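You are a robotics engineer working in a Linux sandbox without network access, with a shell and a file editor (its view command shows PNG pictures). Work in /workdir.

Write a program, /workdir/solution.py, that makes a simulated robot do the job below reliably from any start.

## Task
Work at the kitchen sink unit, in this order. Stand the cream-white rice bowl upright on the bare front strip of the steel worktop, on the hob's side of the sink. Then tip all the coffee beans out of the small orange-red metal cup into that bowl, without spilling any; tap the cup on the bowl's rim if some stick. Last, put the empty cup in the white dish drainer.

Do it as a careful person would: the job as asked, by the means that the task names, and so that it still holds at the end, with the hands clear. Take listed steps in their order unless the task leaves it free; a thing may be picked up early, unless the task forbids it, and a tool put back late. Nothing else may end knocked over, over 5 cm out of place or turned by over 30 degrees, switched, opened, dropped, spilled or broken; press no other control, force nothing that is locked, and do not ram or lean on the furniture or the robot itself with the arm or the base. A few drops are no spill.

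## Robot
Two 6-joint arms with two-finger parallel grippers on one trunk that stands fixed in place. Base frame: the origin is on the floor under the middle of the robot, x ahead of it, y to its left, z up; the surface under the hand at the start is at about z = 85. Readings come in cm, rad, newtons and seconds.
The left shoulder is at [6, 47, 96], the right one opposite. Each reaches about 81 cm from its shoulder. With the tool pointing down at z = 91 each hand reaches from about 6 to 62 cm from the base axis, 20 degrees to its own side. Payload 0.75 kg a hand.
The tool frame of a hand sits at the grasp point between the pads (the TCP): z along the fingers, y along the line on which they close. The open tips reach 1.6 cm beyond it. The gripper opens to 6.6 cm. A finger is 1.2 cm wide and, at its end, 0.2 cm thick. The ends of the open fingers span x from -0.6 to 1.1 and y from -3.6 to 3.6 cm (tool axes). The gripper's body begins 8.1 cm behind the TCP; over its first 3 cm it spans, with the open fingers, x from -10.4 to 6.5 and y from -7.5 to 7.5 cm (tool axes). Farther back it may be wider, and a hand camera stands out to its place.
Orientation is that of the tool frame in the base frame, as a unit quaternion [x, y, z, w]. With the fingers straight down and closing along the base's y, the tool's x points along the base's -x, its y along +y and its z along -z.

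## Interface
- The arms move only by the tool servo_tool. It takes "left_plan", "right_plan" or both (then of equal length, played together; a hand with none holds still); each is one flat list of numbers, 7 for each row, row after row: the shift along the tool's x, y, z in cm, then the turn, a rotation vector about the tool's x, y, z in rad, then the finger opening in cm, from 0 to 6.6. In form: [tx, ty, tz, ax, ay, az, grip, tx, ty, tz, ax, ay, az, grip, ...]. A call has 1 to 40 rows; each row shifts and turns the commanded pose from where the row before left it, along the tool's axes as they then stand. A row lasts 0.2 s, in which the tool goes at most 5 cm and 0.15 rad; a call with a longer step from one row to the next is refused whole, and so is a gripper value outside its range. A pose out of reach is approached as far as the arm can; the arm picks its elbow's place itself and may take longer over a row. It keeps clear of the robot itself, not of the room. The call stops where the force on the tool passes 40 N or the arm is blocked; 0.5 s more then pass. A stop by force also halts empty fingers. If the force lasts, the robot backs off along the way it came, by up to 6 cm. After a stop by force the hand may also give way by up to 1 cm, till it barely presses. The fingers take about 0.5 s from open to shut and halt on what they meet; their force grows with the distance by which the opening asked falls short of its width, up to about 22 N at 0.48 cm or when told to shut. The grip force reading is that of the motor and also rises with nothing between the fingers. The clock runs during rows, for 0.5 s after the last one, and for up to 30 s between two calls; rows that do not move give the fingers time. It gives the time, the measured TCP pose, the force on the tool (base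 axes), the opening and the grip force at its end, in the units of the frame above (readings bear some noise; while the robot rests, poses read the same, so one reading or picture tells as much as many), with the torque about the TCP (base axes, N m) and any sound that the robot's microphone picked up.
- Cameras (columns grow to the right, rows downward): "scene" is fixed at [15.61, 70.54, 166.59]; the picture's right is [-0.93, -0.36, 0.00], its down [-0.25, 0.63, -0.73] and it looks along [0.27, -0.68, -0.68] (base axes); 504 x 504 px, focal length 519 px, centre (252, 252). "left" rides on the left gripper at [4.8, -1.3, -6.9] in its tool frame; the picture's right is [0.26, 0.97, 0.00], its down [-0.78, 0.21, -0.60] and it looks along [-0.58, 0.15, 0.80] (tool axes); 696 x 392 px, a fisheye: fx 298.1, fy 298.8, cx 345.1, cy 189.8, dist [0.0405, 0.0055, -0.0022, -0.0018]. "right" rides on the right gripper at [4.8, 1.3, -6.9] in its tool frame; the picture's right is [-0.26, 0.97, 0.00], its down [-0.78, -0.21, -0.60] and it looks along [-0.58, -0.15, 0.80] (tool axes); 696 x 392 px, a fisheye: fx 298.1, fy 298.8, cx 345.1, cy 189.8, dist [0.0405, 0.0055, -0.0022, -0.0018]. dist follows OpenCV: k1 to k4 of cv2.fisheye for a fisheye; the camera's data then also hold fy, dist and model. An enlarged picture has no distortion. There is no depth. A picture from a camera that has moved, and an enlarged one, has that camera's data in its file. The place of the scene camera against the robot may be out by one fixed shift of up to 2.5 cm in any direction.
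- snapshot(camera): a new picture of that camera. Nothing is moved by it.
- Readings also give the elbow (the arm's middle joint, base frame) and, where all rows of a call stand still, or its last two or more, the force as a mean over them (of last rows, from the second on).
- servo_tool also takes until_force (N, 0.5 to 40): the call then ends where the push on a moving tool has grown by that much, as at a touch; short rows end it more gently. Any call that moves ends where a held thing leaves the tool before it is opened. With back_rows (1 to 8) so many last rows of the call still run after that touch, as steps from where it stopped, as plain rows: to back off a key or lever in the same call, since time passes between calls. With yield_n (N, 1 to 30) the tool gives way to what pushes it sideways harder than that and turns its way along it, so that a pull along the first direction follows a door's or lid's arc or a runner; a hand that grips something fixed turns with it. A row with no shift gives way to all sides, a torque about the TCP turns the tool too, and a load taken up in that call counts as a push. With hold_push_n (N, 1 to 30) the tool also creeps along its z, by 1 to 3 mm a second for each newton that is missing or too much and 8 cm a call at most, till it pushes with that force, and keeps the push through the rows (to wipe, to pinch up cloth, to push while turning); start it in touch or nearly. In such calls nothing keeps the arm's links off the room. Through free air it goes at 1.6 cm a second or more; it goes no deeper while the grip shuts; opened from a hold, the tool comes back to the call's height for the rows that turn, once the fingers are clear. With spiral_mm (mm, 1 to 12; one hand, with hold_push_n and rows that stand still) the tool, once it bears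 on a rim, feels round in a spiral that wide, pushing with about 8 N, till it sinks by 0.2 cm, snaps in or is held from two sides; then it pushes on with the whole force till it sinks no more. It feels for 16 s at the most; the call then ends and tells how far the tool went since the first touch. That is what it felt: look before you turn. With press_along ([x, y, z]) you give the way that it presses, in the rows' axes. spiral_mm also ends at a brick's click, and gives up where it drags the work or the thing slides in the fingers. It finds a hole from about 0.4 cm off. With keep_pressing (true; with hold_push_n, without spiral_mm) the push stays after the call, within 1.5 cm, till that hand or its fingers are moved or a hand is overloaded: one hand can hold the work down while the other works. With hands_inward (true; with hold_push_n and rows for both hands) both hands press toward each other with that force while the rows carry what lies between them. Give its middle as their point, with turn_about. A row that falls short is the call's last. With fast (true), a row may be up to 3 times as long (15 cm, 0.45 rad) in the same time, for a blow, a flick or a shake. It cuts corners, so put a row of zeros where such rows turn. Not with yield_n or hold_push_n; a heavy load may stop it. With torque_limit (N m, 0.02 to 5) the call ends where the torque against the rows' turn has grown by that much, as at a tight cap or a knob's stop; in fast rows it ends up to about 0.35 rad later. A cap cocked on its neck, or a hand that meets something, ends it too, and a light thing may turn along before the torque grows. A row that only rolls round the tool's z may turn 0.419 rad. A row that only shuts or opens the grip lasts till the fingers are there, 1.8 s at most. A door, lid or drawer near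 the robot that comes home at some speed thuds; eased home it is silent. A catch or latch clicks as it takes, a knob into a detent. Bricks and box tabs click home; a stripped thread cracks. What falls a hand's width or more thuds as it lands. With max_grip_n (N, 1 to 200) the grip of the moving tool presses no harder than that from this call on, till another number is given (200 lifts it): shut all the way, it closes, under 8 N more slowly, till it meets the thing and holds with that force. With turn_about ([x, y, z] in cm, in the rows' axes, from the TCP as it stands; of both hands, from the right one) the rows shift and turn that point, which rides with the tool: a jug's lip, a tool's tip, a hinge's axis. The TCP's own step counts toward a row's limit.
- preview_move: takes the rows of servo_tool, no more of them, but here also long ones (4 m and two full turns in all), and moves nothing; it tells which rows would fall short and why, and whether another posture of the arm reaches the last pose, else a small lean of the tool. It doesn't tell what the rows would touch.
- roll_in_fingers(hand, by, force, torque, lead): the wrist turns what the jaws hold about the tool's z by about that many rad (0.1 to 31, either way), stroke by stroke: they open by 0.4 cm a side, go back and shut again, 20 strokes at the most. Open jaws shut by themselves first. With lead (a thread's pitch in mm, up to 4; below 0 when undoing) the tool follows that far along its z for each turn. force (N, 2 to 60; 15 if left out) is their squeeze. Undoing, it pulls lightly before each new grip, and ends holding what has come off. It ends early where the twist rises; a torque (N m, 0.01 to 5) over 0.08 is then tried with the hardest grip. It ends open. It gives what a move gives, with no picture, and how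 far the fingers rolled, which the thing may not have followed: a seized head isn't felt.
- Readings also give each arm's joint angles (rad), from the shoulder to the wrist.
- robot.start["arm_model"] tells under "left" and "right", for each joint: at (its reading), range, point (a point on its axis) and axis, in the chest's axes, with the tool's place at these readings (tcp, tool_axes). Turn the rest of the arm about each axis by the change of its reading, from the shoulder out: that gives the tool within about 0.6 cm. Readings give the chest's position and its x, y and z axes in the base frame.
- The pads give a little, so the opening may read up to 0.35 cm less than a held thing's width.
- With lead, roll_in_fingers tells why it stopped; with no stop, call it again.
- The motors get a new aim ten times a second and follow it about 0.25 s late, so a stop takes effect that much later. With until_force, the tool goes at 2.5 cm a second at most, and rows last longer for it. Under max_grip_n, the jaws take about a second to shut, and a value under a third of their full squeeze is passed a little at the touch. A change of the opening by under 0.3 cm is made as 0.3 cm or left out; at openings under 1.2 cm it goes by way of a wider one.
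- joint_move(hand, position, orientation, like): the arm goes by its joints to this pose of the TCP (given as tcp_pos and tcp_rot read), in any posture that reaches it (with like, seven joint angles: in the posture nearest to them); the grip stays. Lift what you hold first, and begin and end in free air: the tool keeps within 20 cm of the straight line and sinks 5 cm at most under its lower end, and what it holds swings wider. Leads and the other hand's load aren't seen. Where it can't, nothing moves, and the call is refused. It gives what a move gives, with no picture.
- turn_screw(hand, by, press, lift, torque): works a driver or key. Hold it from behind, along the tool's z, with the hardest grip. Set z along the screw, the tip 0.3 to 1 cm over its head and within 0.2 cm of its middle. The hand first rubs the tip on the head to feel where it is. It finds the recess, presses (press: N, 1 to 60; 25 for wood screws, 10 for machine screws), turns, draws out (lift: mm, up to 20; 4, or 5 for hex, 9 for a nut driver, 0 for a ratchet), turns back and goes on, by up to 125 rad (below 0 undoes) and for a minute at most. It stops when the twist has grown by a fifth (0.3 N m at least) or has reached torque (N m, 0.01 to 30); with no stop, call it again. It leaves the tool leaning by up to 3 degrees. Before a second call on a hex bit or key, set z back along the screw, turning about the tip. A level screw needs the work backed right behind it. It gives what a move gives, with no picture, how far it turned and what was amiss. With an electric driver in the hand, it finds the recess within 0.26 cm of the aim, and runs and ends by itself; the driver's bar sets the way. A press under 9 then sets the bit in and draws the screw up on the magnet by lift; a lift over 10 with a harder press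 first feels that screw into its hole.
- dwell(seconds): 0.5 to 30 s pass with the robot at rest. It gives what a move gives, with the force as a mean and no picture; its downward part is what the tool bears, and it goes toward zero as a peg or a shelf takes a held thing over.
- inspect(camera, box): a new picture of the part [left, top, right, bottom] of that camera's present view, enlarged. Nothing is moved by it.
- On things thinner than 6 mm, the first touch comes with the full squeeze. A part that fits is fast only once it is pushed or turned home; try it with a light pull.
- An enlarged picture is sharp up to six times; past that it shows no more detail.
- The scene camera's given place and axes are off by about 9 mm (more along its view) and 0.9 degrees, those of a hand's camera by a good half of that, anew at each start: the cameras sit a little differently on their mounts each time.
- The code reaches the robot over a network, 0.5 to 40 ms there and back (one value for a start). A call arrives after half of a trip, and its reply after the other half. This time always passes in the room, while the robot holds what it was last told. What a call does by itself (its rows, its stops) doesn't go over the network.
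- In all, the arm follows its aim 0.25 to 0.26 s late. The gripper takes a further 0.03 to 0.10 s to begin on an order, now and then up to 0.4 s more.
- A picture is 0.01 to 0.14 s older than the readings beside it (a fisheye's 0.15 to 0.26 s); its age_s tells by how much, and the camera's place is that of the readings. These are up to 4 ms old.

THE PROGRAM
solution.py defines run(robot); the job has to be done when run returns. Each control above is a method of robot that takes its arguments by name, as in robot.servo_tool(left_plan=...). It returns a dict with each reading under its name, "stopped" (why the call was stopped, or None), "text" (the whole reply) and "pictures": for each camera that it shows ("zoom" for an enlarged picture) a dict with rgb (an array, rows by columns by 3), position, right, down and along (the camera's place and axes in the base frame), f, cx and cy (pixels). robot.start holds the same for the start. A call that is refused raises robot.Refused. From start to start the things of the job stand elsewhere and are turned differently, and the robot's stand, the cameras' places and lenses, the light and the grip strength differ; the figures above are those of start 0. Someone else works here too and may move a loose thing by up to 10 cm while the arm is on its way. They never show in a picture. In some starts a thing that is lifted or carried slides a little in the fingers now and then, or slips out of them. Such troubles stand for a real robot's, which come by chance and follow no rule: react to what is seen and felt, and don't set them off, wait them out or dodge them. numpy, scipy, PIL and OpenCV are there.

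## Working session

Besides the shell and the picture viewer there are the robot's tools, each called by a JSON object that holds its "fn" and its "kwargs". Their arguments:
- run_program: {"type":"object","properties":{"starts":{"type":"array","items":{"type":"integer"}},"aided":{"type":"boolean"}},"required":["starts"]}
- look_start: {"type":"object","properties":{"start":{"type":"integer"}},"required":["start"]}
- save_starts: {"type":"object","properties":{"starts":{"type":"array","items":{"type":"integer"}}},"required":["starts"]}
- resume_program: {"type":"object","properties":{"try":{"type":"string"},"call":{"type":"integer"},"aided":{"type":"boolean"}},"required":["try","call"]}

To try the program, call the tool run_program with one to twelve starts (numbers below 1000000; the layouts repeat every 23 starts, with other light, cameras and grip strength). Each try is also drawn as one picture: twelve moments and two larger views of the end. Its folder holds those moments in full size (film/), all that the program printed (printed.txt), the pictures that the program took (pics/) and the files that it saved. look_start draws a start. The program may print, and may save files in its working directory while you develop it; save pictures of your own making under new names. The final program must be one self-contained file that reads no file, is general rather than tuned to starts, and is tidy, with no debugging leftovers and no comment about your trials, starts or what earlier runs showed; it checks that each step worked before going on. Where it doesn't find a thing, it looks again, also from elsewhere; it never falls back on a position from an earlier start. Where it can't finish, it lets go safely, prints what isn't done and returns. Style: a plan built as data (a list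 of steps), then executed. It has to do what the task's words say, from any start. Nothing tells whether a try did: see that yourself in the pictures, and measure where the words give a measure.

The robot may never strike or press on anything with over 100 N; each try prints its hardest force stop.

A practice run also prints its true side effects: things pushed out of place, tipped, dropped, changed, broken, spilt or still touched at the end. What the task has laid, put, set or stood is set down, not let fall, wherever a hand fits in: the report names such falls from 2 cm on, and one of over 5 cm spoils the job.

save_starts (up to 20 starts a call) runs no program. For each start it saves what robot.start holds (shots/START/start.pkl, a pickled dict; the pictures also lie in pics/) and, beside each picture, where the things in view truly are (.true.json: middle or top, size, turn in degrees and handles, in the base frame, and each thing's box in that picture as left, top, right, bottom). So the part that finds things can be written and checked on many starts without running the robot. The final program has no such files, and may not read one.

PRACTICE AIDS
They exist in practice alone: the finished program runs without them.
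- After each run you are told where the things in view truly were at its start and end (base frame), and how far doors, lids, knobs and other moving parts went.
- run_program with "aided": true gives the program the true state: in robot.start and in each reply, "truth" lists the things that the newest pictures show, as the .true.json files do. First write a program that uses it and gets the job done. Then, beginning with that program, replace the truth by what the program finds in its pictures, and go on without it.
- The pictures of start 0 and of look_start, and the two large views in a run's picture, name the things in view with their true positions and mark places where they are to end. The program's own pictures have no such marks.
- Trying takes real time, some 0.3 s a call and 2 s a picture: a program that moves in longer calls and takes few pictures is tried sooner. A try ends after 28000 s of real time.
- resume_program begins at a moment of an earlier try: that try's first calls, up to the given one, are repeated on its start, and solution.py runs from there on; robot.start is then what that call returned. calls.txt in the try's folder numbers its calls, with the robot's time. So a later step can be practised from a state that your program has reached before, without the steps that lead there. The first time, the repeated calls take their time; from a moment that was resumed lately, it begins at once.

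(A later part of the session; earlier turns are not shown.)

```bash
cd /workdir && ls && ls runs | tail -5 && ls runs/010_start23 && cat runs/010_start23/printed.txt | tail -80
```

```text
cams.py
dev
pics
runs
sheet2.py
shots
solution.py
src
start0
tab.py
006_start0
007_start0
008_start0
009_start0
010_start23
calls.txt
film
film.png
log.pkl
pics
printed.txt
solution.py
    r 63.8 p [ 29.09 -13.71  91.01] -aim [ 0.08 -0.31  0.2 ] -goal [ 0.05  0.05 -0.06] F [ -2. -10.   2.] gap 6.61 q [-84.  47. 127.]  B [36.8, -30.4, 88.0] 0 C [33.0, -12.7, 87.5] 0
PIC 11 cup_pre5
    r 65.2 p [ 30.88 -13.2   89.68] -aim [-0.08 -0.29  0.26] -goal [-0.14  0.03  0.05] F [ -5. -10.   4.] gap 6.61 q [-88.  45. 129.]  B [36.8, -30.4, 88.0] 0 C [33.1, -12.5, 87.5] 0
    r 66.1 p [ 31.12 -13.24  89.66] -aim [ 0.04 -0.31  0.29] -goal [ 0.1  -0.01  0.03] F [-4. -7.  5.] gap 6.61 q [-88.  44. 130.]  B [36.8, -30.4, 88.0] 0 C [33.2, -12.5, 87.5] 0
PIC 12 cup_pre2
    r 67.1 p [ 32.01 -13.03  88.81] -aim [ 0.01 -0.37  0.17] -goal [-0.   -0.06 -0.11] F [ -5. -10.   5.] gap 6.61 q [-91.  43. 131.]  B [36.8, -30.4, 88.0] 0 C [33.2, -12.4, 87.5] 0
    r 68.0 p [ 32.96 -12.65  88.33] -aim [-0.03 -0.3   0.33] -goal [-0.04  0.05  0.13] F [-6. -9.  4.] gap 6.61 q [-92.  43. 132.]  B [36.8, -30.4, 88.0] 0 C [33.2, -12.3, 87.5] 0
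    r 69.6 p [ 33.04 -12.54  88.3 ] -aim [ 0.05 -0.19  0.3 ] -goal [0.04 0.16 0.1 ] F [-4. -8.  2.] gap 5.21 q [-92.  43. 132.]  B [36.8, -30.4, 88.0] 0 C [33.1, -11.7, 87.5] 0
    r 71.3 p [ 32.9  -13.07  90.07] -aim [-0.1  -0.37 -1.13] -goal [-0.1  -0.37 -1.13] F [-1.  0. -9.] gap 5.21 q [-86.  42. 123.]  B [36.8, -30.4, 88.0] 0 C [33.0, -12.3, 89.3] 2
PIC 13 cup_lift
    r 73.1 p [ 32.86 -13.02  96.96] -aim [-0.14 -0.32 -1.24] -goal [-0.14 -0.32 -1.24] F [  2.   0. -10.] gap 5.21 q [-72.  45. 104.]  B [36.8, -30.4, 88.0] 0 C [33.1, -12.3, 96.3] 2
pour 3.75 -10 -1
    r 75.9 p [ 36.68 -18.44 101.04] -aim [-0.23 -0.2   0.04] -goal [-0.23 -0.2   0.04] F [ -8. -10.  -5.] gap 5.21 q [-24.  67.  71.]  B [36.8, -30.4, 88.0] 0 C [36.8, -18.3, 100.2] 29
PIC 14 bowl_side
    r 78.3 p [ 36.81 -30.34  97.66] -aim [ 0.01  0.06 -0.49] -goal [ 0.01  0.06 -0.49] F [ 6. 11. -2.] gap 5.21 q [-70.  50. 109.]  B [36.8, -30.4, 88.0] 0 C [37.3, -29.8, 97.0] 1
PIC 15 pour0
    r 79.7 p [ 36.57 -30.8   95.82] -aim [ 0.01 -0.07 -0.26] -goal [-0.   -0.11  0.08] F [ 3.  6. -4.] gap 5.21 q [-71.  48. 106.]  B [36.8, -30.4, 88.0] 0 C [37.0, -30.3, 95.1] 5
    r 81.0 p [ 35.68 -31.92  95.58] -aim [-0.16 -0.18 -0.67] -goal [-0.17 -0.14 -0.39] F [ 0.  2. -9.] gap 5.21 q [-52.  45.  65.]  B [36.8, -30.4, 88.0] 0 C [36.0, -31.8, 94.8] 24
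    r 82.3 p [ 35.54 -32.63  95.87] -aim [-0.2  -0.15 -0.57] -goal [-0.09 -0.01 -0.02] F [-0. -0. -8.] gap 5.21 q [-34.  47.  25.]  B [36.8, -30.4, 88.0] 0 C [35.9, -32.7, 95.1] 39
    r 83.7 p [ 36.17 -33.06  96.25] -aim [-0.14 -0.14  0.03] -goal [0.03 0.01 0.6 ] F [-8. -4. -4.] gap 5.21 q [-25.  48.  -5.]  B [36.8, -30.4, 88.0] 0 C [36.5, -33.3, 95.5] 49
    r 85.0 p [ 36.7  -33.06  95.65] -aim [-0.24 -0.16  0.1 ] -goal [-0.09 -0.02  0.25] F [-9. -5. -4.] gap 5.21 q [-18.  50. -33.]  B [36.8, -30.4, 88.0] 0 C [37.1, -33.4, 94.9] 57
    r 85.8 p [ 36.93 -32.98  95.43] -aim [-0.24 -0.14  0.12] -goal [-0.03  0.02  0.09] F [-10.  -5.  -3.] gap 5.21 q [-17.  52. -39.]  B [36.8, -30.4, 88.0] 0 C [37.3, -33.4, 94.7] 59
PIC 16 pour90
    r 87.2 p [ 37.62 -32.8   95.17] -aim [-0.26 -0.19  0.13] -goal [-0.03 -0.05  0.04] F [-8. -5. -1.] gap 5.21 q [-14.  52. -62.]  B [36.8, -30.4, 88.0] 0 C [38.1, -33.2, 94.4] 65
    r 88.7 p [ 38.32 -32.32  94.91] -aim [-0.22 -0.08  0.03] -goal [ 0.03  0.09 -0.09] F [-10.  -5.  -3.] gap 5.21 q [-12.  54. -84.]  B [36.8, -30.4, 88.0] 0 C [39.0, -32.7, 94.2] 68
    r 90.1 p [ 38.81 -31.91  95.  ] -aim [-0.25 -0.13  0.13] -goal [-0.02 -0.02  0.08] F [-10.  -5.  -3.] gap 5.21 q [ -10.   56. -105.]  B [36.8, -30.4, 88.0] 0 C [39.5, -32.2, 94.3] 70
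    r 91.5 p [ 39.19 -31.28  94.89] -aim [-0.22 -0.19  0.08] -goal [ 0.02 -0.07 -0.03] F [-10.  -7.  -3.] gap 5.21 q [  -9.   57. -126.]  B [36.8, -30.4, 88.0] 0 C [40.0, -31.4, 94.2] 70
    r 92.4 p [ 39.31 -30.91  94.92] -aim [-0.2  -0.24  0.07] -goal [ 0.03 -0.07 -0.02] F [-9. -6. -4.] gap 5.21 q [  -9.   58. -136.]  B [36.8, -30.4, 88.0] 0 C [40.1, -30.9, 94.2] 69
PIC 17 pour180
    r 93.8 p [ 39.54 -30.74  94.35] -aim [ 0.09 -0.13 -0.21] -goal [ 0.29  0.09 -0.28] F [11.  6.  3.] gap 5.21 q [ -15.   52. -130.]  B [36.9, -30.4, 88.0] 2 C [40.4, -30.7, 93.7] 75
    r 95.1 p [ 39.22 -30.75  93.98] -aim [ 0.03 -0.09 -0.41] -goal [ 0.03  0.07 -0.29] F [10.  6.  0.] gap 5.21 q [ -24.   47. -120.]  B [37.0, -30.4, 88.1] 3 C [40.1, -30.6, 93.5] 82
    r 96.5 p [ 39.06 -30.81  93.84] -aim [-0.02 -0.11 -0.55] -goal [-0.04 -0.01 -0.23] F [11.  8. -2.] gap 5.21 q [ -35.   43. -109.]  B [36.8, -30.4, 88.0] 0 C [40.0, -30.6, 93.5] 88
    r 97.8 p [ 38.96 -30.8   94.34] -aim [-0.02 -0.13 -0.39] -goal [-0.02 -0.02  0.09] F [10.  8. -1.] gap 5.21 q [-46.  42. -98.]  B [36.8, -30.4, 88.0] 0 C [40.0, -30.5, 94.1] 95
    r 99.1 p [ 38.84 -30.59  94.5 ] -aim [-0.01  0.05 -0.34] -goal [0.   0.17 0.08] F [ 9.  7. -3.] gap 5.21 q [-60.  42. -83.]  B [36.8, -30.4, 88.0] 0 C [39.8, -30.2, 94.4] 102
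    r 100.6 p [ 38.48 -30.68  94.8 ] -aim [-0.    0.01 -0.11] -goal [0.01 0.01 0.26] F [ 6.  5. -2.] gap 5.21 q [-72.  44. -69.]  B [36.8, -30.4, 88.0] 0 C [39.5, -30.2, 94.8] 108
    r 102.1 p [ 38.13 -30.53  95.2 ] -aim [0.04 0.1  0.39] -goal [0.05 0.1  0.58] F [2. 1. 5.] gap 5.21 q [-83.  49. -56.]  B [36.8, -30.4, 88.0] 0 C [39.1, -29.9, 95.3] 115
    r 103.6 p [ 37.77 -30.58  94.95] -aim [0.1  0.05 0.51] -goal [ 0.07 -0.02  0.29] F [2. 0. 5.] gap 5.21 q [-92.  55. -44.]  B [36.8, -30.4, 88.0] 0 C [38.7, -29.9, 95.2] 122
    r 104.9 p [ 37.37 -30.54  94.65] -aim [0.15 0.01 0.43] -goal [ 0.07 -0.05  0.  ] F [2. 0. 6.] gap 5.21 q [-99.  63. -34.]  B [36.8, -30.4, 88.0] 0 C [38.2, -29.8, 95.0] 128
    r 105.8 p [ 37.09 -30.45  94.58] -aim [0.11 0.03 0.38] -goal [-0.02  0.   -0.05] F [2. 1. 5.] gap 5.21 q [-101.   66.  -30.]  B [36.8, -30.4, 88.0] 0 C [38.0, -29.7, 94.9] 131
    r 107.4 p [ 37.05 -30.44  94.56] -aim [0.07 0.04 0.36] -goal [-0.06  0.01 -0.07] F [2. 2. 4.] gap 5.21 q [-101.   67.  -30.]  B [36.8, -30.4, 88.0] 0 C [37.9, -29.6, 94.9] 132
PIC 18 poured
PIC 19 poured_s
    r 116.0 p [ 35.74 -32.82  97.52] -aim [-0.   -0.06 -0.31] -goal [-1.06 -2.42 -0.13] F [10.  7.  1.] gap 5.21 q [-30.  50.  14.]  B [36.8, -30.4, 88.0] 0 C [36.1, -33.0, 96.8] 42
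    r 118.8 p [ 36.73 -30.38  98.1 ] -aim [-0.07  0.02  0.45] -goal [-0.07  0.02  0.45] F [ 2. -2.  5.] gap 5.21 q [-71.  50. 110.]  B [36.8, -30.4, 88.0] 0 C [37.2, -29.8, 97.5] 1
PIC 20 upright
    r 119.9 p [ 36.68 -30.44 102.9 ] -aim [-0.12 -0.04 -0.75] -goal [-0.12 -0.04 -0.75] F [ 1.  1. -8.] gap 5.21 q [-62.  55.  95.]  B [36.8, -30.4, 88.0] 0 C [37.2, -30.0, 102.3] 1
show 4.0
    r 122.7 p [ 30.18  -9.67 103.79] -aim [ 0.02 -0.41  0.06] -goal [ 0.02 -0.41  0.06] F [ -1. -15.  -2.] gap 5.21 q [-65.  93.  64.]  B [36.8, -30.4, 88.0] 0 C [30.7, -9.7, 103.6] 45
viewer 9.162778781999185
    l 126.0 p [ 30.73   5.37 114.09] -aim [-0.12  0.17 -0.31] -goal [-0.12  0.17 -0.31] F [-10.  10.  -5.] gap 6.61 q [55. 67. 68.]  B [36.8, -30.4, 88.0] 0 C [30.7, -9.6, 103.7] 45
PIC 21 show_hand
PIC 22 show_hand_z
    l 129.1 p [ 24.28  43.86 115.73] -aim [ 0.28 -0.14 -0.27] -goal [ 0.28 -0.14 -0.27] F [ 8. -3.  8.] gap 6.61 q [  0. 111.   9.]  B [36.8, -30.4, 88.0] 0 C [30.7, -9.6, 103.7] 45
show 3.9782919563984245
    r 130.7 p [ 30.44  -8.98 102.64] -aim [ 0.02  0.01 -0.92] -goal [ 0.02  0.01 -0.92] F [ 3. 16. -4.] gap 5.21 q [-72.  88.  79.]  B [36.8, -30.4, 88.0] 0 C [31.0, -8.8, 102.5] 38
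PIC 23 show_scene
drain 2.6887028442550074 (np.float64(0.0), np.float64(3.0), 50, 0, np.float64(1.1462378530124795), np.float64(2.2509601324475197))
slack 1.8710709168603887
    r 134.2 p [ 51.81  -1.96 104.04] -aim [-0.18 -0.14  0.04] -goal [-0.18 -0.14  0.04] F [-15. -11.  -4.] gap 5.21 q [ 14.  27. -17.]  B [36.8, -30.4, 88.0] 0 C [51.9, -1.2, 103.0] 2
PIC 24 drain_via
    r 135.8 p [57.57  3.49 99.31] -aim [-0.13 -0.3  -0.11] -goal [-0.13 -0.3  -0.11] F [-19. -19.  -4.] gap 5.21 q [ 11.  33. -13.]  B [36.8, -30.4, 88.0] 0 C [57.7, 4.2, 98.3] 2
    r 137.2 p [58.54  4.69 95.95] -aim [-0.05 -0.25 -0.19] -goal [ 0.05 -0.04 -0.11] F [-20. -18.  -1.] gap 5.21 q [ 10.  33. -13.]  B [36.8, -30.4, 88.0] 0 C [58.6, 5.4, 94.9] 2
    r 138.5 p [59.28  5.63 92.69] -aim [-0.06 -0.28 -0.16] -goal [-0.   -0.04 -0.01] F [-21. -19.  -0.] gap 5.21 q [ 10.  32. -13.]  B [36.8, -30.4, 88.0] 0 C [59.3, 6.4, 91.7] 2
    r 139.6 p [59.39  5.77 90.82] -aim [ 0.05 -0.17  0.26] -goal [0.11 0.1  0.42] F [-7. -8.  3.] gap 5.21 q [ 11.  30. -13.]  B [36.8, -30.4, 88.0] 0 C [59.4, 6.6, 89.9] 2
TOUCH
    r 140.6 p [59.36  5.86 90.49] -aim [ 0.02 -0.08  0.23] -goal [0.08 0.19 0.39] F [5. 5. 4.] gap 5.21 q [ 11.  29. -14.]  B [36.8, -30.4, 88.0] 0 C [59.4, 6.6, 89.5] 2
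    r 141.5 p [59.32  5.83 90.1 ] -aim [-0.02 -0.11  0.14] -goal [0.04 0.16 0.3 ] F [-14. -12.   3.] gap 5.21 q [ 11.  28. -14.]  B [36.8, -30.4, 88.0] 0 C [59.3, 6.6, 89.1] 2
    r 142.4 p [59.34  5.86 89.93] -aim [-0.   -0.08  0.27] -goal [0.06 0.19 0.43] F [-2. -2.  4.] gap 5.21 q [ 11.  28. -14.]  B [36.8, -30.4, 88.0] 0 C [59.4, 6.7, 88.9] 2
    r 143.4 p [59.39  5.93 89.76] -aim [ 0.05 -0.01  0.4 ] -goal [0.11 0.26 0.56] F [10.  8.  6.] gap 5.21 q [ 12.  27. -14.]  B [36.8, -30.4, 88.0] 0 C [59.4, 6.7, 88.8] 2
    r 144.3 p [59.41  5.96 89.76] -aim [0.07 0.02 0.7 ] -goal [0.13 0.29 0.86] F [-0. -1.  6.] gap 5.21 q [ 12.  27. -14.]  B [36.8, -30.4, 88.0] 0 C [59.4, 6.8, 88.8] 2
    r 145.2 p [59.45  5.98 89.77] -aim [0.11 0.04 1.01] -goal [0.17 0.31 1.17] F [-20. -18.   4.] gap 5.21 q [ 12.  27. -14.]  B [36.8, -30.4, 88.0] 0 C [59.5, 6.8, 88.8] 1
    r 146.2 p [59.42  5.97 89.79] -aim [0.08 0.03 0.43] -goal [-0.03 -0.01  0.02] F [-18. -16.   3.] gap 5.21 q [ 12.  27. -14.]  B [36.8, -30.4, 88.0] 0 C [59.4, 6.8, 88.8] 2
PIC 25 set_s
    r 148.6 p [59.42  5.98 89.81] -aim [0.08 0.04 0.45] -goal [-0.03  0.    0.04] F [-4. -3.  1.] gap 6.61 q [ 12.  27. -14.]  B [36.8, -30.4, 88.0] 0 C [59.5, 6.7, 88.7] 1
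    r 150.9 p [57.63  4.19 96.89] -aim [-0.13  0.14 -2.69] -goal [-0.24  0.09 -3.1 ] F [18. 15. -3.] gap 6.61 q [ 10.  34. -12.]  B [36.8, -30.4, 88.0] 0 C [59.4, 6.7, 88.7] 1
    r 152.3 p [ 51.98  -1.64 102.23] -aim [-0.01  0.18 -1.77] -goal [-0.01  0.18 -1.77] F [15. 14.  1.] gap 6.61 q [ 14.  27. -17.]  B [36.8, -30.4, 88.0] 0 C [59.4, 6.7, 88.7] 1
    r 155.7 p [ 52.31  -2.25 103.08] -aim [-0.12 -0.14  0.18] -goal [-0.12 -0.14  0.18] F [-18. -18.  -9.] gap 6.61 q [ 1. 61. -1.]  B [36.8, -30.4, 88.0] 0 C [59.4, 6.7, 88.7] 1
PIC 26 cup_set
    r 161.1 p [ 24.12 -43.97 115.86] -aim [ 0.12  0.03 -0.14] -goal [ 0.12  0.03 -0.14] F [7. 3. 7.] gap 6.61 q [  1. 111.   8.]  B [36.8, -30.4, 88.0] 0 C [59.4, 6.7, 88.7] 1
PIC 27 end
```

```bash
cd /workdir && cat src/00_head.py dev/devhooks.py src/10_geom.py src/20_arm.py
```

```text
"""Stand the rice bowl on the worktop, pour the coffee beans into it, put the cup in the drainer.

Lengths are in cm and angles in degrees unless noted. Places are in the robot's base frame.
"""
import itertools
from typing import Callable, NamedTuple

import cv2
import numpy as np
from scipy import ndimage
from scipy.optimize import least_squares
from scipy.spatial.transform import Rotation

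# Sizes of the things of the job.
WORKTOP_Z = 85.0
CUP_HEIGHT, CUP_RIM_R, CUP_FOOT_R = 5.0, 2.9, 2.4
BOWL_HEIGHT, BOWL_RIM_R = 5.9, 5.75
BOWL_WALL_LEAN = 23.0
DRAINER_TOP_Z, DRAINER_FLOOR_Z = 94.6, 86.0
DRAINER_OUTSIDE = (17.2, 14.0, 5.3)     # half length, half width, corner radius
DRAINER_INSIDE = (15.2, 12.1, 3.5)
HOB_TOP_Z, HOB_RING_R = 86.6, 11.3
STRIP_BEFORE_HOB = 25.0                 # from the middle of the hob's ring to that of the strip

OPEN = 6.6
UP = np.array([0.0, 0.0, 1.0])


class Trouble(Exception):
    """A step did not work out; the message says what was seen or felt."""


import pickle
np.set_printoptions(precision=2,suppress=True,linewidth=220)
DEV={'truth':{}, 'log':[], 'tag':'', 'verbose':False}
def dev_truth(reply):
    for t in reply.get('truth') or []: DEV['truth'][t['name']]=t
def T(name):
    for k,t in DEV['truth'].items():
        if name in k: return t
    return {}
def dev_reply(arm,reply):
    dev_truth(reply);h=arm.side
    ex=[l for l in reply['text'].split('\n') if not l.startswith(('left_','right_','chest','t:','right joints','left joints'))]
    b,c=T('rice bowl'),T('bean cup')
    print('   ',h[0],reply['t'],'p',arm.pose.p,'-aim',arm.pose.p-arm.aim.p,'-goal',arm.pose.p-arm.goal.p,'F',arm.force.round(),'gap',arm.gap,'q',np.degrees(reply[h+'_joint angles'])[4:].round(),ex or '','B',b.get('centre'),b.get('tilt'),'C',c.get('centre'),c.get('tilt'))
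def dev_picture(tag,reply,arms):
    dev_truth(reply)
    pic=dict(list(reply['pictures'].values())[0]);rgb=pic.pop('rgb')
    pic['png']=cv2.imencode('.png',rgb)[1].tobytes()
    DEV['log'].append(dict(tag=tag,pic=pic,cam=list(reply['pictures'])[0],truth=dict(DEV['truth']),arms={a.side:(a.pose.p,a.pose.R,a.gap) for a in arms}))
    print('PIC',len(DEV['log'])-1,tag)
def dev_dump():
    pickle.dump(DEV['log'],open('log.pkl','wb'))


# ---------------------------------------------------------------- geometry

class Pose(NamedTuple):
    """Place and axes (the columns of a matrix) of a frame."""
    p: np.ndarray
    R: np.ndarray

    def shifted(self, by):
        return Pose(self.p + by, self.R)

    def backed(self, distance):
        return self.shifted(-distance * self.R[:, 2])

    def to_world(self, points):
        return self.p + np.asarray(points) @ self.R.T

    def to_local(self, points):
        return (np.asarray(points) - self.p) @ self.R


def sin(angle):
    return np.sin(np.radians(angle))


def cos(angle):
    return np.cos(np.radians(angle))


def norm(v):
    return np.linalg.norm(v, axis=-1)


def unit(v):
    return v / np.maximum(np.linalg.norm(v, axis=-1, keepdims=True), 1e-9)


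def flat(v):
    return np.array([v[0], v[1], 0.0])


def at_height(v, z):
    return np.array([v[0], v[1], z])


def bearing(v):
    return np.degrees(np.arctan2(v[1], v[0]))


def angle_between(a, b):
    return np.degrees(np.arccos(np.clip(unit(a) @ unit(b), -1, 1)))


def rot_z(a):
    return np.array([[cos(a), -sin(a), 0], [sin(a), cos(a), 0], [0, 0, 1]])


def rot_y(a):
    return np.array([[cos(a), 0, sin(a)], [0, 1, 0], [-sin(a), 0, cos(a)]])


def turn(rotation_vector):
    return cv2.Rodrigues(np.asarray(rotation_vector, float))[0]


def turn_between(a, b):
    """The smallest rotation that takes direction a to direction b."""
    return turn(unit(np.cross(a, b)) * np.radians(angle_between(a, b)))


def tool_axes(yaw, lean, roll=0.0):
    """Fingers down, then swung forward by lean toward the bearing yaw, then rolled."""
    return rot_z(yaw) @ rot_y(180 - lean) @ rot_z(roll)


def line(start, end, step, swing):
    """Poses from start (left out) to end, at most step cm and swing rad apart."""
    spin = Rotation.from_matrix(start.R.T @ end.R).as_rotvec()
    n = max(1, int(np.ceil(max(norm(end.p - start.p) / step, norm(spin) / swing))))
    return [Pose(start.p + (end.p - start.p) * k / n, start.R @ turn(spin * k / n))
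            for k in range(1, n + 1)]


def block(*spans):
    """A grid of points that fills a box."""
    axes = [np.linspace(a, b, int((b - a) / 1.5) + 2) for a, b in spans]
    return np.stack(np.meshgrid(*axes), -1).reshape(-1, 3)


def ring(radius, z=0.0, count=72):
    a = np.linspace(0, 360, count, endpoint=False)
    return np.c_[radius * cos(a), radius * sin(a), np.full(count, z)]


def rounded_box_distance(points, shape):
    """Signed level distance of points from a rounded rectangle about the origin."""
    q = np.abs(points[:, :2]) - np.array(shape[:2]) + shape[2]
    return norm(np.maximum(q, 0)) + np.minimum(q.max(1), 0) - shape[2]


def drainer_clearance(drainer, points):
    """How far the nearest of the points keeps off the drainer's walls."""
    q = drainer.to_local(points)
    inside = -rounded_box_distance(q, DRAINER_INSIDE) + 0.2 * np.clip(q[:, 2], -9, 0)
    outside = rounded_box_distance(q, np.add(DRAINER_OUTSIDE, (1.5, 0, 0)))
    beside, above = np.maximum(inside, outside), q[:, 2] - 0.2
    gap = np.hypot(np.maximum(beside, 0), np.maximum(above, 0))
    return np.where(gap > 0, gap, np.maximum(beside, above)).min()


def vessel_clearance(rim_centre, radius, points):
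    """How far the nearest of the points keeps off an upright vessel, taken as a full cylinder."""
    q = points - rim_centre
    beside, above = norm(q[:, :2]) - radius, q[:, 2]
    gap = np.hypot(np.maximum(beside, 0), np.maximum(above, 0))
    return np.where(gap > 0, gap, np.maximum(beside, above)).min()


# ---------------------------------------------------------------- arms

class Arm:
    """One arm: its kinematics, its readings and its moves."""

    def __init__(self, robot, side):
        self.robot, self.side = robot, side
        self.sign = 1 if side == "left" else -1
        model = robot.start["arm_model"][side]
        shoulder, elbow, wrist = (np.array(model["point"][k]) for k in (1, 3, 5))
        self.shoulder = shoulder + robot.start["chest position"]
        self.upper, self.fore = norm(elbow - shoulder), norm(wrist - elbow)
        self.hand = norm(model["tcp"] - wrist)
        self.read(robot.start)
        self.aim = self.goal = self.pose
        self.grip = OPEN

    def read(self, reply):
        rotation = Rotation.from_quat(reply[self.side + "_tcp_rot"]).as_matrix()
        self.pose = Pose(np.array(reply[self.side + "_tcp_pos"]), rotation)
        self.gap = reply[self.side + "_finger_gap"]
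        self.force = np.array(reply[self.side + "_wrist_force"])

    def joints(self, pose):
        """Bearing, slopes of upper arm and forearm (from upright) and the three wrist angles."""
        w = pose.backed(self.hand).p - self.shoulder
        d, a, b = norm(w), self.upper, self.fore
        slope = np.arctan2(norm(w[:2]), w[2])
        upper = slope - np.arccos(np.clip((a * a + d * d - b * b) / (2 * a * d), -1, 1))
        fore = slope + np.arccos(np.clip((b * b + d * d - a * a) / (2 * b * d), -1, 1))
        m = (rot_z(bearing(w)) @ rot_y(np.degrees(fore))).T @ pose.R
        wrist = np.arctan2(m[1, 2], m[0, 2]), np.arccos(np.clip(m[2, 2], -1, 1)), np.arctan2(m[2, 1], -m[2, 0])
        return np.r_[bearing(w), np.degrees([upper, fore, *wrist])]

    def chain(self, q):
        """Elbow, wrist and tool pose at these joint angles."""
        elbow = self.shoulder + self.upper * (rot_z(q[0]) @ rot_y(q[1]))[:, 2]
        forearm = rot_z(q[0]) @ rot_y(q[2])
        wrist = elbow + self.fore * forearm[:, 2]
        axes = forearm @ rot_z(q[3]) @ rot_y(q[4]) @ rot_z(q[5])
        return elbow, wrist, Pose(wrist + self.hand * axes[:, 2], axes)

    def slack(self, *poses):
        """Room left to the arm's nearest limit over these poses; 6 degrees count as 1 cm."""
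        room = []
        for pose in poses:
            w = pose.backed(self.hand).p - self.shoulder
            q = self.joints(pose)
            angles = min(79 - q[1], 160 - abs(q[3]), q[4] - 12, 122 - q[4], 168 - abs(q[5]),
                         100 - abs(q[0]))
            room.append(min(self.upper + self.fore - 0.6 - norm(w), (norm(w[:2]) - 14) / 2, angles / 6))
        return min(room)

    def body(self, gap):
        """Points that stand for the hand, in the tool frame."""
        fingers = [[x * (0.6 + 2 * t), y * (gap / 2 + 0.2 + 2.2 * t), 1.6 - 9.6 * t]
                   for t in np.linspace(0, 1, 9) for x in (-1, 0, 1) for y in (-1, 1)]
        lens = -1.3 * self.sign
        return np.vstack([fingers,
                          block((-2.4, 2.4), (-7.5, 7.5), (-11, -8.1)),
                          block((-10.4, -5), (-2.3, 2.3), (-13.5, -9.5)),
                          block((4.2, 6.5), (lens - 1, lens + 1), (-9, -6.7)),
                          block((-3, 3), (-3, 3), (-23, -11))])

    def send(self, poses, rest=0, **options):
        """Command one pose a row, then rest rows. Gives the reason of an early stop, or None."""
        poses = list(poses) + [poses[-1] if poses else self.aim] * rest
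        for first in range(0, len(poses), 40):
            plan = []
            for pose in poses[first:first + 40]:
                spin = Rotation.from_matrix(self.aim.R.T @ pose.R).as_rotvec()
                plan += [*self.aim.to_local(pose.p), *spin, self.grip]
                self.aim = pose
            reply = self.robot.servo_tool(**{self.side + "_plan": [float(v) for v in plan]}, **options)
            self.read(reply)
            dev_reply(self, reply)
            if reply["stopped"] or "out of reach" in reply["text"]:
                self.aim = self.goal = self.pose
                return reply["stopped"] or "out of reach"
        return None

    def move(self, *goals, step=2.5, swing=0.12, rest=0, trim=False):
        """Go through the goals in straight lines. With trim, the present lead of the aim is kept."""
        lead = self.aim.p - self.goal.p if trim else np.zeros(3)
        poses = [self.aim]
        for goal in goals:
            poses += line(poses[-1], goal.shifted(lead), step, swing)
        self.goal = goals[-1]
        stopped = self.send(poses[1:], rest)
        if stopped:
            raise Trouble(f"the {self.side} arm was stopped: {stopped}")

    def travel(self, goal, rest=2):
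        """Swing the empty hand to a pose in free air, by way of the joints, without sagging."""
        start, end = self.joints(self.aim), self.joints(goal)
        poses = []
        for t in np.linspace(0, 1, 13)[1:-1]:
            pose = self.chain(start + t * (end - start))[2]
            floor = self.aim.p[2] + t * (goal.p[2] - self.aim.p[2])
            poses.append(pose.shifted(UP * max(0.0, floor - pose.p[2])))
        self.move(*poses, goal, step=4, swing=0.14, rest=rest)

    def correct(self, gain=1.0):
        """Lead the aim by what the soft joints fall short of the goal."""
        lead = self.aim.p - self.goal.p + gain * (self.goal.p - self.pose.p)
        self.aim_lead = lead * min(1.0, 1.8 / max(norm(lead), 1e-9))
        return self.aim_lead

    def settle(self, within=0.15, tries=4):
        """Nudge the aim till the tool is read at the goal."""
        for _ in range(tries):
            if norm(self.goal.p - self.pose.p) < within:
                break
            self.send(line(self.aim, self.goal.shifted(self.correct(0.9)), 1.0, 0.1), rest=1)

    def track(self, goals, rows=4, step=1.0, swing=0.06):
        """Follow a path closely: a few rows a call, with a correction after each call."""
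        path = [self.goal]
        for goal in goals:
            path += line(path[-1], goal, step, swing)
        for first in range(1, len(path), rows):
            part = path[first:first + rows]
            old, new = self.aim.p - self.goal.p, self.correct(0.7)
            self.goal = part[-1]
            stopped = self.send([pose.shifted(old + (new - old) * (k + 1) / len(part))
                                 for k, pose in enumerate(part)])
            if stopped:
                raise Trouble(f"the {self.side} arm was stopped: {stopped}")

        self.grip = opening
        self.send([], rest=4)

    def lower_to_touch(self, lowest):
        """Sink in small steps till the tool no longer follows, then take the push off again."""
        stalled = 0
        while stalled < 2:
            if self.pose.p[2] < lowest:
                raise Trouble("nothing was met where the thing should come to stand")
            height = self.pose.p[2]
            self.goal = self.goal.shifted(-0.3 * UP)
            if self.send(line(self.aim, self.aim.shifted(-0.3 * UP), 0.15, 0.1)):
                break
            behind = self.pose.p[2] - self.aim.p[2]
            stalled = stalled + 1 if height - self.pose.p[2] < 0.12 and behind > 0.5 else 0
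        self.goal = Pose(self.pose.p, self.goal.R)
        self.send([self.aim.shifted(0.3 * stalled * UP)], rest=1)
```

```bash
cd /workdir && cat dev/aided.py
```

```text
CUP_LEAN=55.
LOOK=unit(np.array([-0.30,0,0.95]))
class Job:
    def __init__(s,robot):
        s.robot=robot;s.arms=[Arm(robot,'left'),Arm(robot,'right')];dev_truth(robot.start)
    def snap(s,tag,cam):
        r=s.robot.snapshot(camera=cam);dev_picture(tag,r,s.arms);return r['pictures'][cam]
    def zoom(s,tag,cam,pic,P,half):
        v=np.array(P)-pic['position'];x,y,z=v@pic['right'],v@pic['down'],v@pic['along']
        if cam=='scene': u,w=x/z,y/z
        else:
            r=np.hypot(x,y);th=np.arctan2(r,z);u,w=x/r*th,y/r*th
        u=pic['cx']+pic['f']*u;w=pic['cy']+pic['f']*w;k=pic['f']*half/norm(v);H,W=pic['rgb'].shape[:2]
        u=np.clip(u,k,W-1-k);w=np.clip(w,k,H-1-k)
        dev_picture(tag,s.robot.inspect(camera=cam,box=[int(u-k),int(w-k),int(u+k),int(w+k)]),s.arms)
    def park(s,arm):
        arm.travel(Pose(np.array([24,arm.sign*44,116.]),tool_axes(0,0)),rest=0)
    def view(s,arm,target,dist,low=101):
        best=None
        for yaw in range(-120,121,15):
            for lean in range(-20,41,5):
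                R=tool_axes(yaw,lean);d=R@LOOK
                pose=Pose(target-dist*d-R@[4.8,-1.3*arm.sign,-6.9],R)
                sc=min(arm.slack(pose),2)-angle_between(d,-UP)/25-abs(arm.joints(pose)[5])/200-max(0,low-pose.p[2])
                if best is None or sc>best[0]: best=sc,pose
        return best[1]
    def drainer(s):
        t=T('drainer');return Pose(at_height(t['centre'],DRAINER_TOP_Z),rot_z(t['yaw']))
    def rim(s,name,h):
        return np.array(T(name)['centre'])+UP*h/2
    def plan_pinch(s,arm,rim):
        best=None;body=arm.body(3.);dr=s.drainer()
        for yaw in range(-180,180,10):
            for lean in (15,19,23,27,35,45):
                for roll in (-90,90):
                    pose=Pose(rim-rot_z(yaw)[:,0]*(BOWL_RIM_R-.4)-.85*UP,tool_axes(yaw,lean,roll))
                    sl=arm.slack(pose,pose.backed(8))
                    if sl<0: continue
                    sc=min(sl,2)*.7+min(drainer_clearance(dr,pose.to_world(body)),2)-abs(lean-BOWL_WALL_LEAN)/15-abs(arm.joints(pose)[5])/300-(roll*arm.sign<0)*.3
                    if best is None or sc>best[0]: best=sc,pose,yaw,lean,roll
        return best
    def go(s):
        L,Rr=s.arms
        s.park(L)
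        Rr.travel(Pose(np.array([30,-22,112.]),tool_axes(0,0)));s.snap('surveyA','right')
        Rr.travel(Pose(np.array([33,-4,109.]),tool_axes(30,12)));s.snap('surveyB','right')
        sc=s.snap('scene','scene')
        top=np.array(T('worktop')['top']);rim=s.rim('rice bowl',5.9)
        arm,idle=(L,Rr) if top[1]>-20 else (Rr,L)
        if arm is L: s.park(Rr)
        h=arm.side
        cup=s.rim('bean cup',5.);spot=at_height([top[0],min(top[1],cup[1]-18)],WORKTOP_Z+BOWL_HEIGHT)
        arm.travel(s.view(arm,at_height(spot,85),24,96));s.snap('strip',h)
        arm.travel(s.view(arm,rim,24));s.snap('bowl_top',h)
        rim=s.rim('rice bowl',5.9);_,g,yaw,lean,roll=s.plan_pinch(arm,rim);print('pinch',_,yaw,lean,roll)
        arm.travel(g.backed(8));s.snap('bowl_pre',h)
        rim2=s.rim('rice bowl',5.9)
        if norm(rim2-rim)>.5:
            print('MOVED bowl',rim,rim2);rim=rim2;_,g,yaw,lean,roll=s.plan_pinch(arm,rim);arm.move(arm.goal.shifted(3*UP));arm.travel(g.backed(8))
        arm.grip=3.5;arm.move(g.backed(3));arm.track([g]);arm.settle(.2)
        arm.set_grip(0);arm.move(g.shifted(2.5*UP),step=.6);s.snap('bowl_lift',h)
        up=Pose(at_height(g.p-3*rot_z(yaw)[:,0],102.5),g.R);arm.move(up,step=1.5)
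        best=None
        for y2 in range(yaw-90,yaw+91,10):
            pose=Pose(spot-rot_z(y2)[:,0]*(BOWL_RIM_R-.4)-.85*UP,tool_axes(y2,BOWL_WALL_LEAN,roll));over=Pose(at_height(pose.p,102.5),pose.R)
            scv=min(arm.slack(pose,*line(up,over,4,.15)),4)-abs(y2-yaw)/60
            if best is None or scv>best[0]: best=scv,pose,over,y2
        print('place',best[0],best[3]);_,pose,over,_=best
        arm.move(over,step=2,swing=.08);s.snap('bowl_over',h)
        arm.move(pose.shifted(4*UP),step=1.5);arm.track([pose.shifted(1.2*UP)]);print('TOUCH');arm.lower_to_touch(pose.p[2]-2)
        arm.set_grip(2.5);arm.move(arm.goal.backed(4),arm.goal.backed(4).shifted(7*UP),step=1.5,trim=True);arm.grip=OPEN
        rim=s.rim('rice bowl',5.9);arm.travel(s.view(arm,rim,18,97));s.snap('bowl_set',h)
        cup=s.rim('bean cup',5.);arm.travel(s.view(arm,cup,17,97));s.snap('cup_top',h)
        for k in range(2):
            cup=s.rim('bean cup',5.);rim=s.rim('rice bowl',5.9);best=None;body=arm.body(OPEN)
            for yaw in range(-60,61,5):
                g=Pose(cup-1.8*UP,tool_axes(yaw,CUP_LEAN));pts=np.vstack([g.to_world(body),g.backed(5).to_world(body)])
                scv=min(arm.slack(g,g.backed(9),g.shifted(9*UP)),3)+min(drainer_clearance(s.drainer(),pts),vessel_clearance(rim,BOWL_RIM_R,pts),3)-abs(yaw)/60
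                if best is None or scv>best[0]: best=scv,g,yaw
            _,g,yaw=best;print('cupgrasp',_,yaw)
            arm.travel(g.backed(8).shifted(4*UP));arm.move(g.backed(8));arm.settle(.3);s.snap('cup_pre8',h)
            if norm(s.rim('bean cup',5.)-cup)<.5:break
            print('MOVED cup');arm.move(arm.goal.shifted(5*UP))
        arm.track([g.backed(5)]);arm.settle();s.snap('cup_pre5',h)
        arm.track([g.backed(2.5)],step=.7);arm.settle();s.snap('cup_pre2',h)
        arm.track([g],step=.7,rows=2);arm.settle()
        arm.set_grip(0);arm.move(g.shifted(3*UP),step=.6);s.snap('cup_lift',h)
        if arm.gap<4.5: raise Trouble('no cup')
        arm.move(g.shifted(10*UP),step=1.2)
        mouth=g.R.T@UP;held=Pose(g.to_local(cup),g.R.T)
        rim=s.rim('rice bowl',5.9)
        def pour(yaw,lean,roll):
            R=tool_axes(yaw,lean,roll);c=R@mouth;th=angle_between(c,UP)
            pts=held.to_world(np.vstack([ring(CUP_RIM_R),ring(CUP_FOOT_R,-CUP_HEIGHT)]))@R.T
            lip=R@held.p+CUP_RIM_R*unit(c[2]*c-UP)*min(1,th/50)
            p=flat(rim)-flat(lip)+unit(flat(c))*np.interp(th,[0,60,100],[0,0.5,-.8])
            return Pose(at_height(p,rim[2]+np.interp(th,[0,60,90],[1.5,.6,.3])-pts[:,2].min()),R)
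        def keys(yaw,sg):
            a=[pour(yaw,np.interp(r,[0,45,90,135,180],[55,32,20,15,12]),sg*r) for r in range(0,181,15)]
            return a,[pour(yaw,l,sg*180) for l in range(15,76,5)]
        best=None
        for py in range(-90,91,10):
            for sg in (-1,1):
                a,b=keys(py,sg);scv=min(arm.slack(*line(arm.goal,a[0].shifted(2*UP),3,.1),*a,*b),4)-abs(py)/40
                if best is None or scv>best[0]: best=scv,py,sg,a,b
        _,py,sg,a,b=best;print('pour',_,py,sg)
        R=tool_axes(py,25);side=R[:,1]*-arm.sign
        arm.move(Pose(at_height(rim+12*side-2*rot_z(py)[:,0],101),R),step=1.5,swing=.08,rest=1);s.snap('bowl_side',h)
        rim2=s.rim('rice bowl',5.9)
        if norm(rim2-rim)>.5: print('MOVED bowl on strip');rim=rim2;a,b=keys(py,sg)
        arm.move(a[0].shifted(2.5*UP),step=1.5,swing=.08);s.snap('pour0',h)
        arm.track(a[:7],swing=.1);s.snap('pour90',h);arm.track(a[7:],swing=.1);s.snap('pour180',h)
        arm.track(b,swing=.03);arm.send([],rest=5);s.snap('poured',h);s.zoom('poured_s','scene',sc,rim+2*UP,12)
        arm.move(*[x.shifted(2*UP) for x in (a+b)[::-1]])
        s.snap('upright',h)
        # show to the other hand and to the scene camera
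        def show(direction,places):
            best=None
            for place in places:
              for yaw in range(-90,91,10):
                R0=tool_axes(yaw,CUP_LEAN);c=R0@rot_y(5)@mouth;R=turn_between(c,direction)@R0;pose=Pose(place-R@held.p,R)
                scv=min(arm.slack(*line(arm.goal,pose,4,.15)),3)+min(pose.to_world(arm.body(6))[:,2].min()-96,1)-abs(yaw)/100
                if best is None or scv>best[0]: best=scv,pose
            print('show',best[0]);return best[1]
        place=np.array([30,8*arm.sign,105.]);arm.move(arm.goal.shifted(6*UP))
        for el in (45,):
            v=np.array([0,-arm.sign*cos(el),sin(el)]);arm.move(show(v,[place]),rest=2)
            best=None
            for yaw in range(-150,151,10):
                R0=tool_axes(yaw,0);R=turn_between(R0@LOOK,-v)@R0;pose=Pose(place+24*v-R@[4.8,-1.3*idle.sign,-6.9],R)
                scv=idle.slack(pose)
                if best is None or scv>best[0]: best=scv,pose
            print('viewer',best[0]);idle.travel(best[1]);pic=s.snap('show_hand',idle.side);s.zoom('show_hand_z',idle.side,pic,place,5.5)
        s.park(idle)
        arm.move(show(unit(sc['position']-place),[place]),rest=2);s.zoom('show_scene','scene',sc,place,7)
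        dr=s.drainer();best=None;body=arm.body(OPEN);shell=held.to_world(ring(CUP_RIM_R,0,16))
        for u in np.arange(-7.5,7.6,1.5):
            for w in np.arange(-4.5,4.6,1.5):
                for yaw in range(-90,91,10):
                    for tilt in (0,7):
                        R=tool_axes(yaw,CUP_LEAN-tilt);pose=Pose(at_height(dr.to_world([u,w,0]),DRAINER_FLOOR_Z+CUP_HEIGHT)-R@held.p,R)
                        over=pose.backed(3).shifted(8.5*UP);sl=arm.slack(pose,over)
                        if sl<0:continue
                        cl=min(drainer_clearance(dr,x.to_world(np.vstack([body,shell]))) for x in (pose,pose.backed(1).shifted(2.8*UP),pose.backed(2).shifted(5.6*UP)))
                        scv=min(sl,2)*.6+min(cl,3)-tilt/20-abs(yaw)/200
                        if best is None or scv>best[0]: best=scv,pose,over,(u,w,yaw,tilt,sl,cl)
        _,pose,over,info=best;print('drain',_,info)
        via=Pose(at_height(over.p-8*unit(flat(over.p-arm.shoulder)),104),over.R);print('slack',arm.slack(*line(arm.goal,via,4,.15)))
        arm.move(via,rest=1);s.snap('drain_via',h)
        arm.move(over,step=2);arm.track([pose.shifted(3.5*UP),pose.shifted(1.2*UP)]);print('TOUCH');arm.lower_to_touch(pose.p[2]-2.5)
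        s.zoom('set_s','scene',sc,pose.p,16)
        arm.set_grip(OPEN);arm.move(arm.goal.backed(3).shifted(8.5*UP),step=1.2,trim=True);arm.move(via)
        arm.travel(s.view(arm,s.rim('bean cup',5),24));s.snap('cup_set',h)
        s.park(arm);s.snap('end','scene')
def run(robot):
    try: Job(robot).go()
    except Trouble as e: print('TROUBLE',e)
    finally: dev_dump()
```

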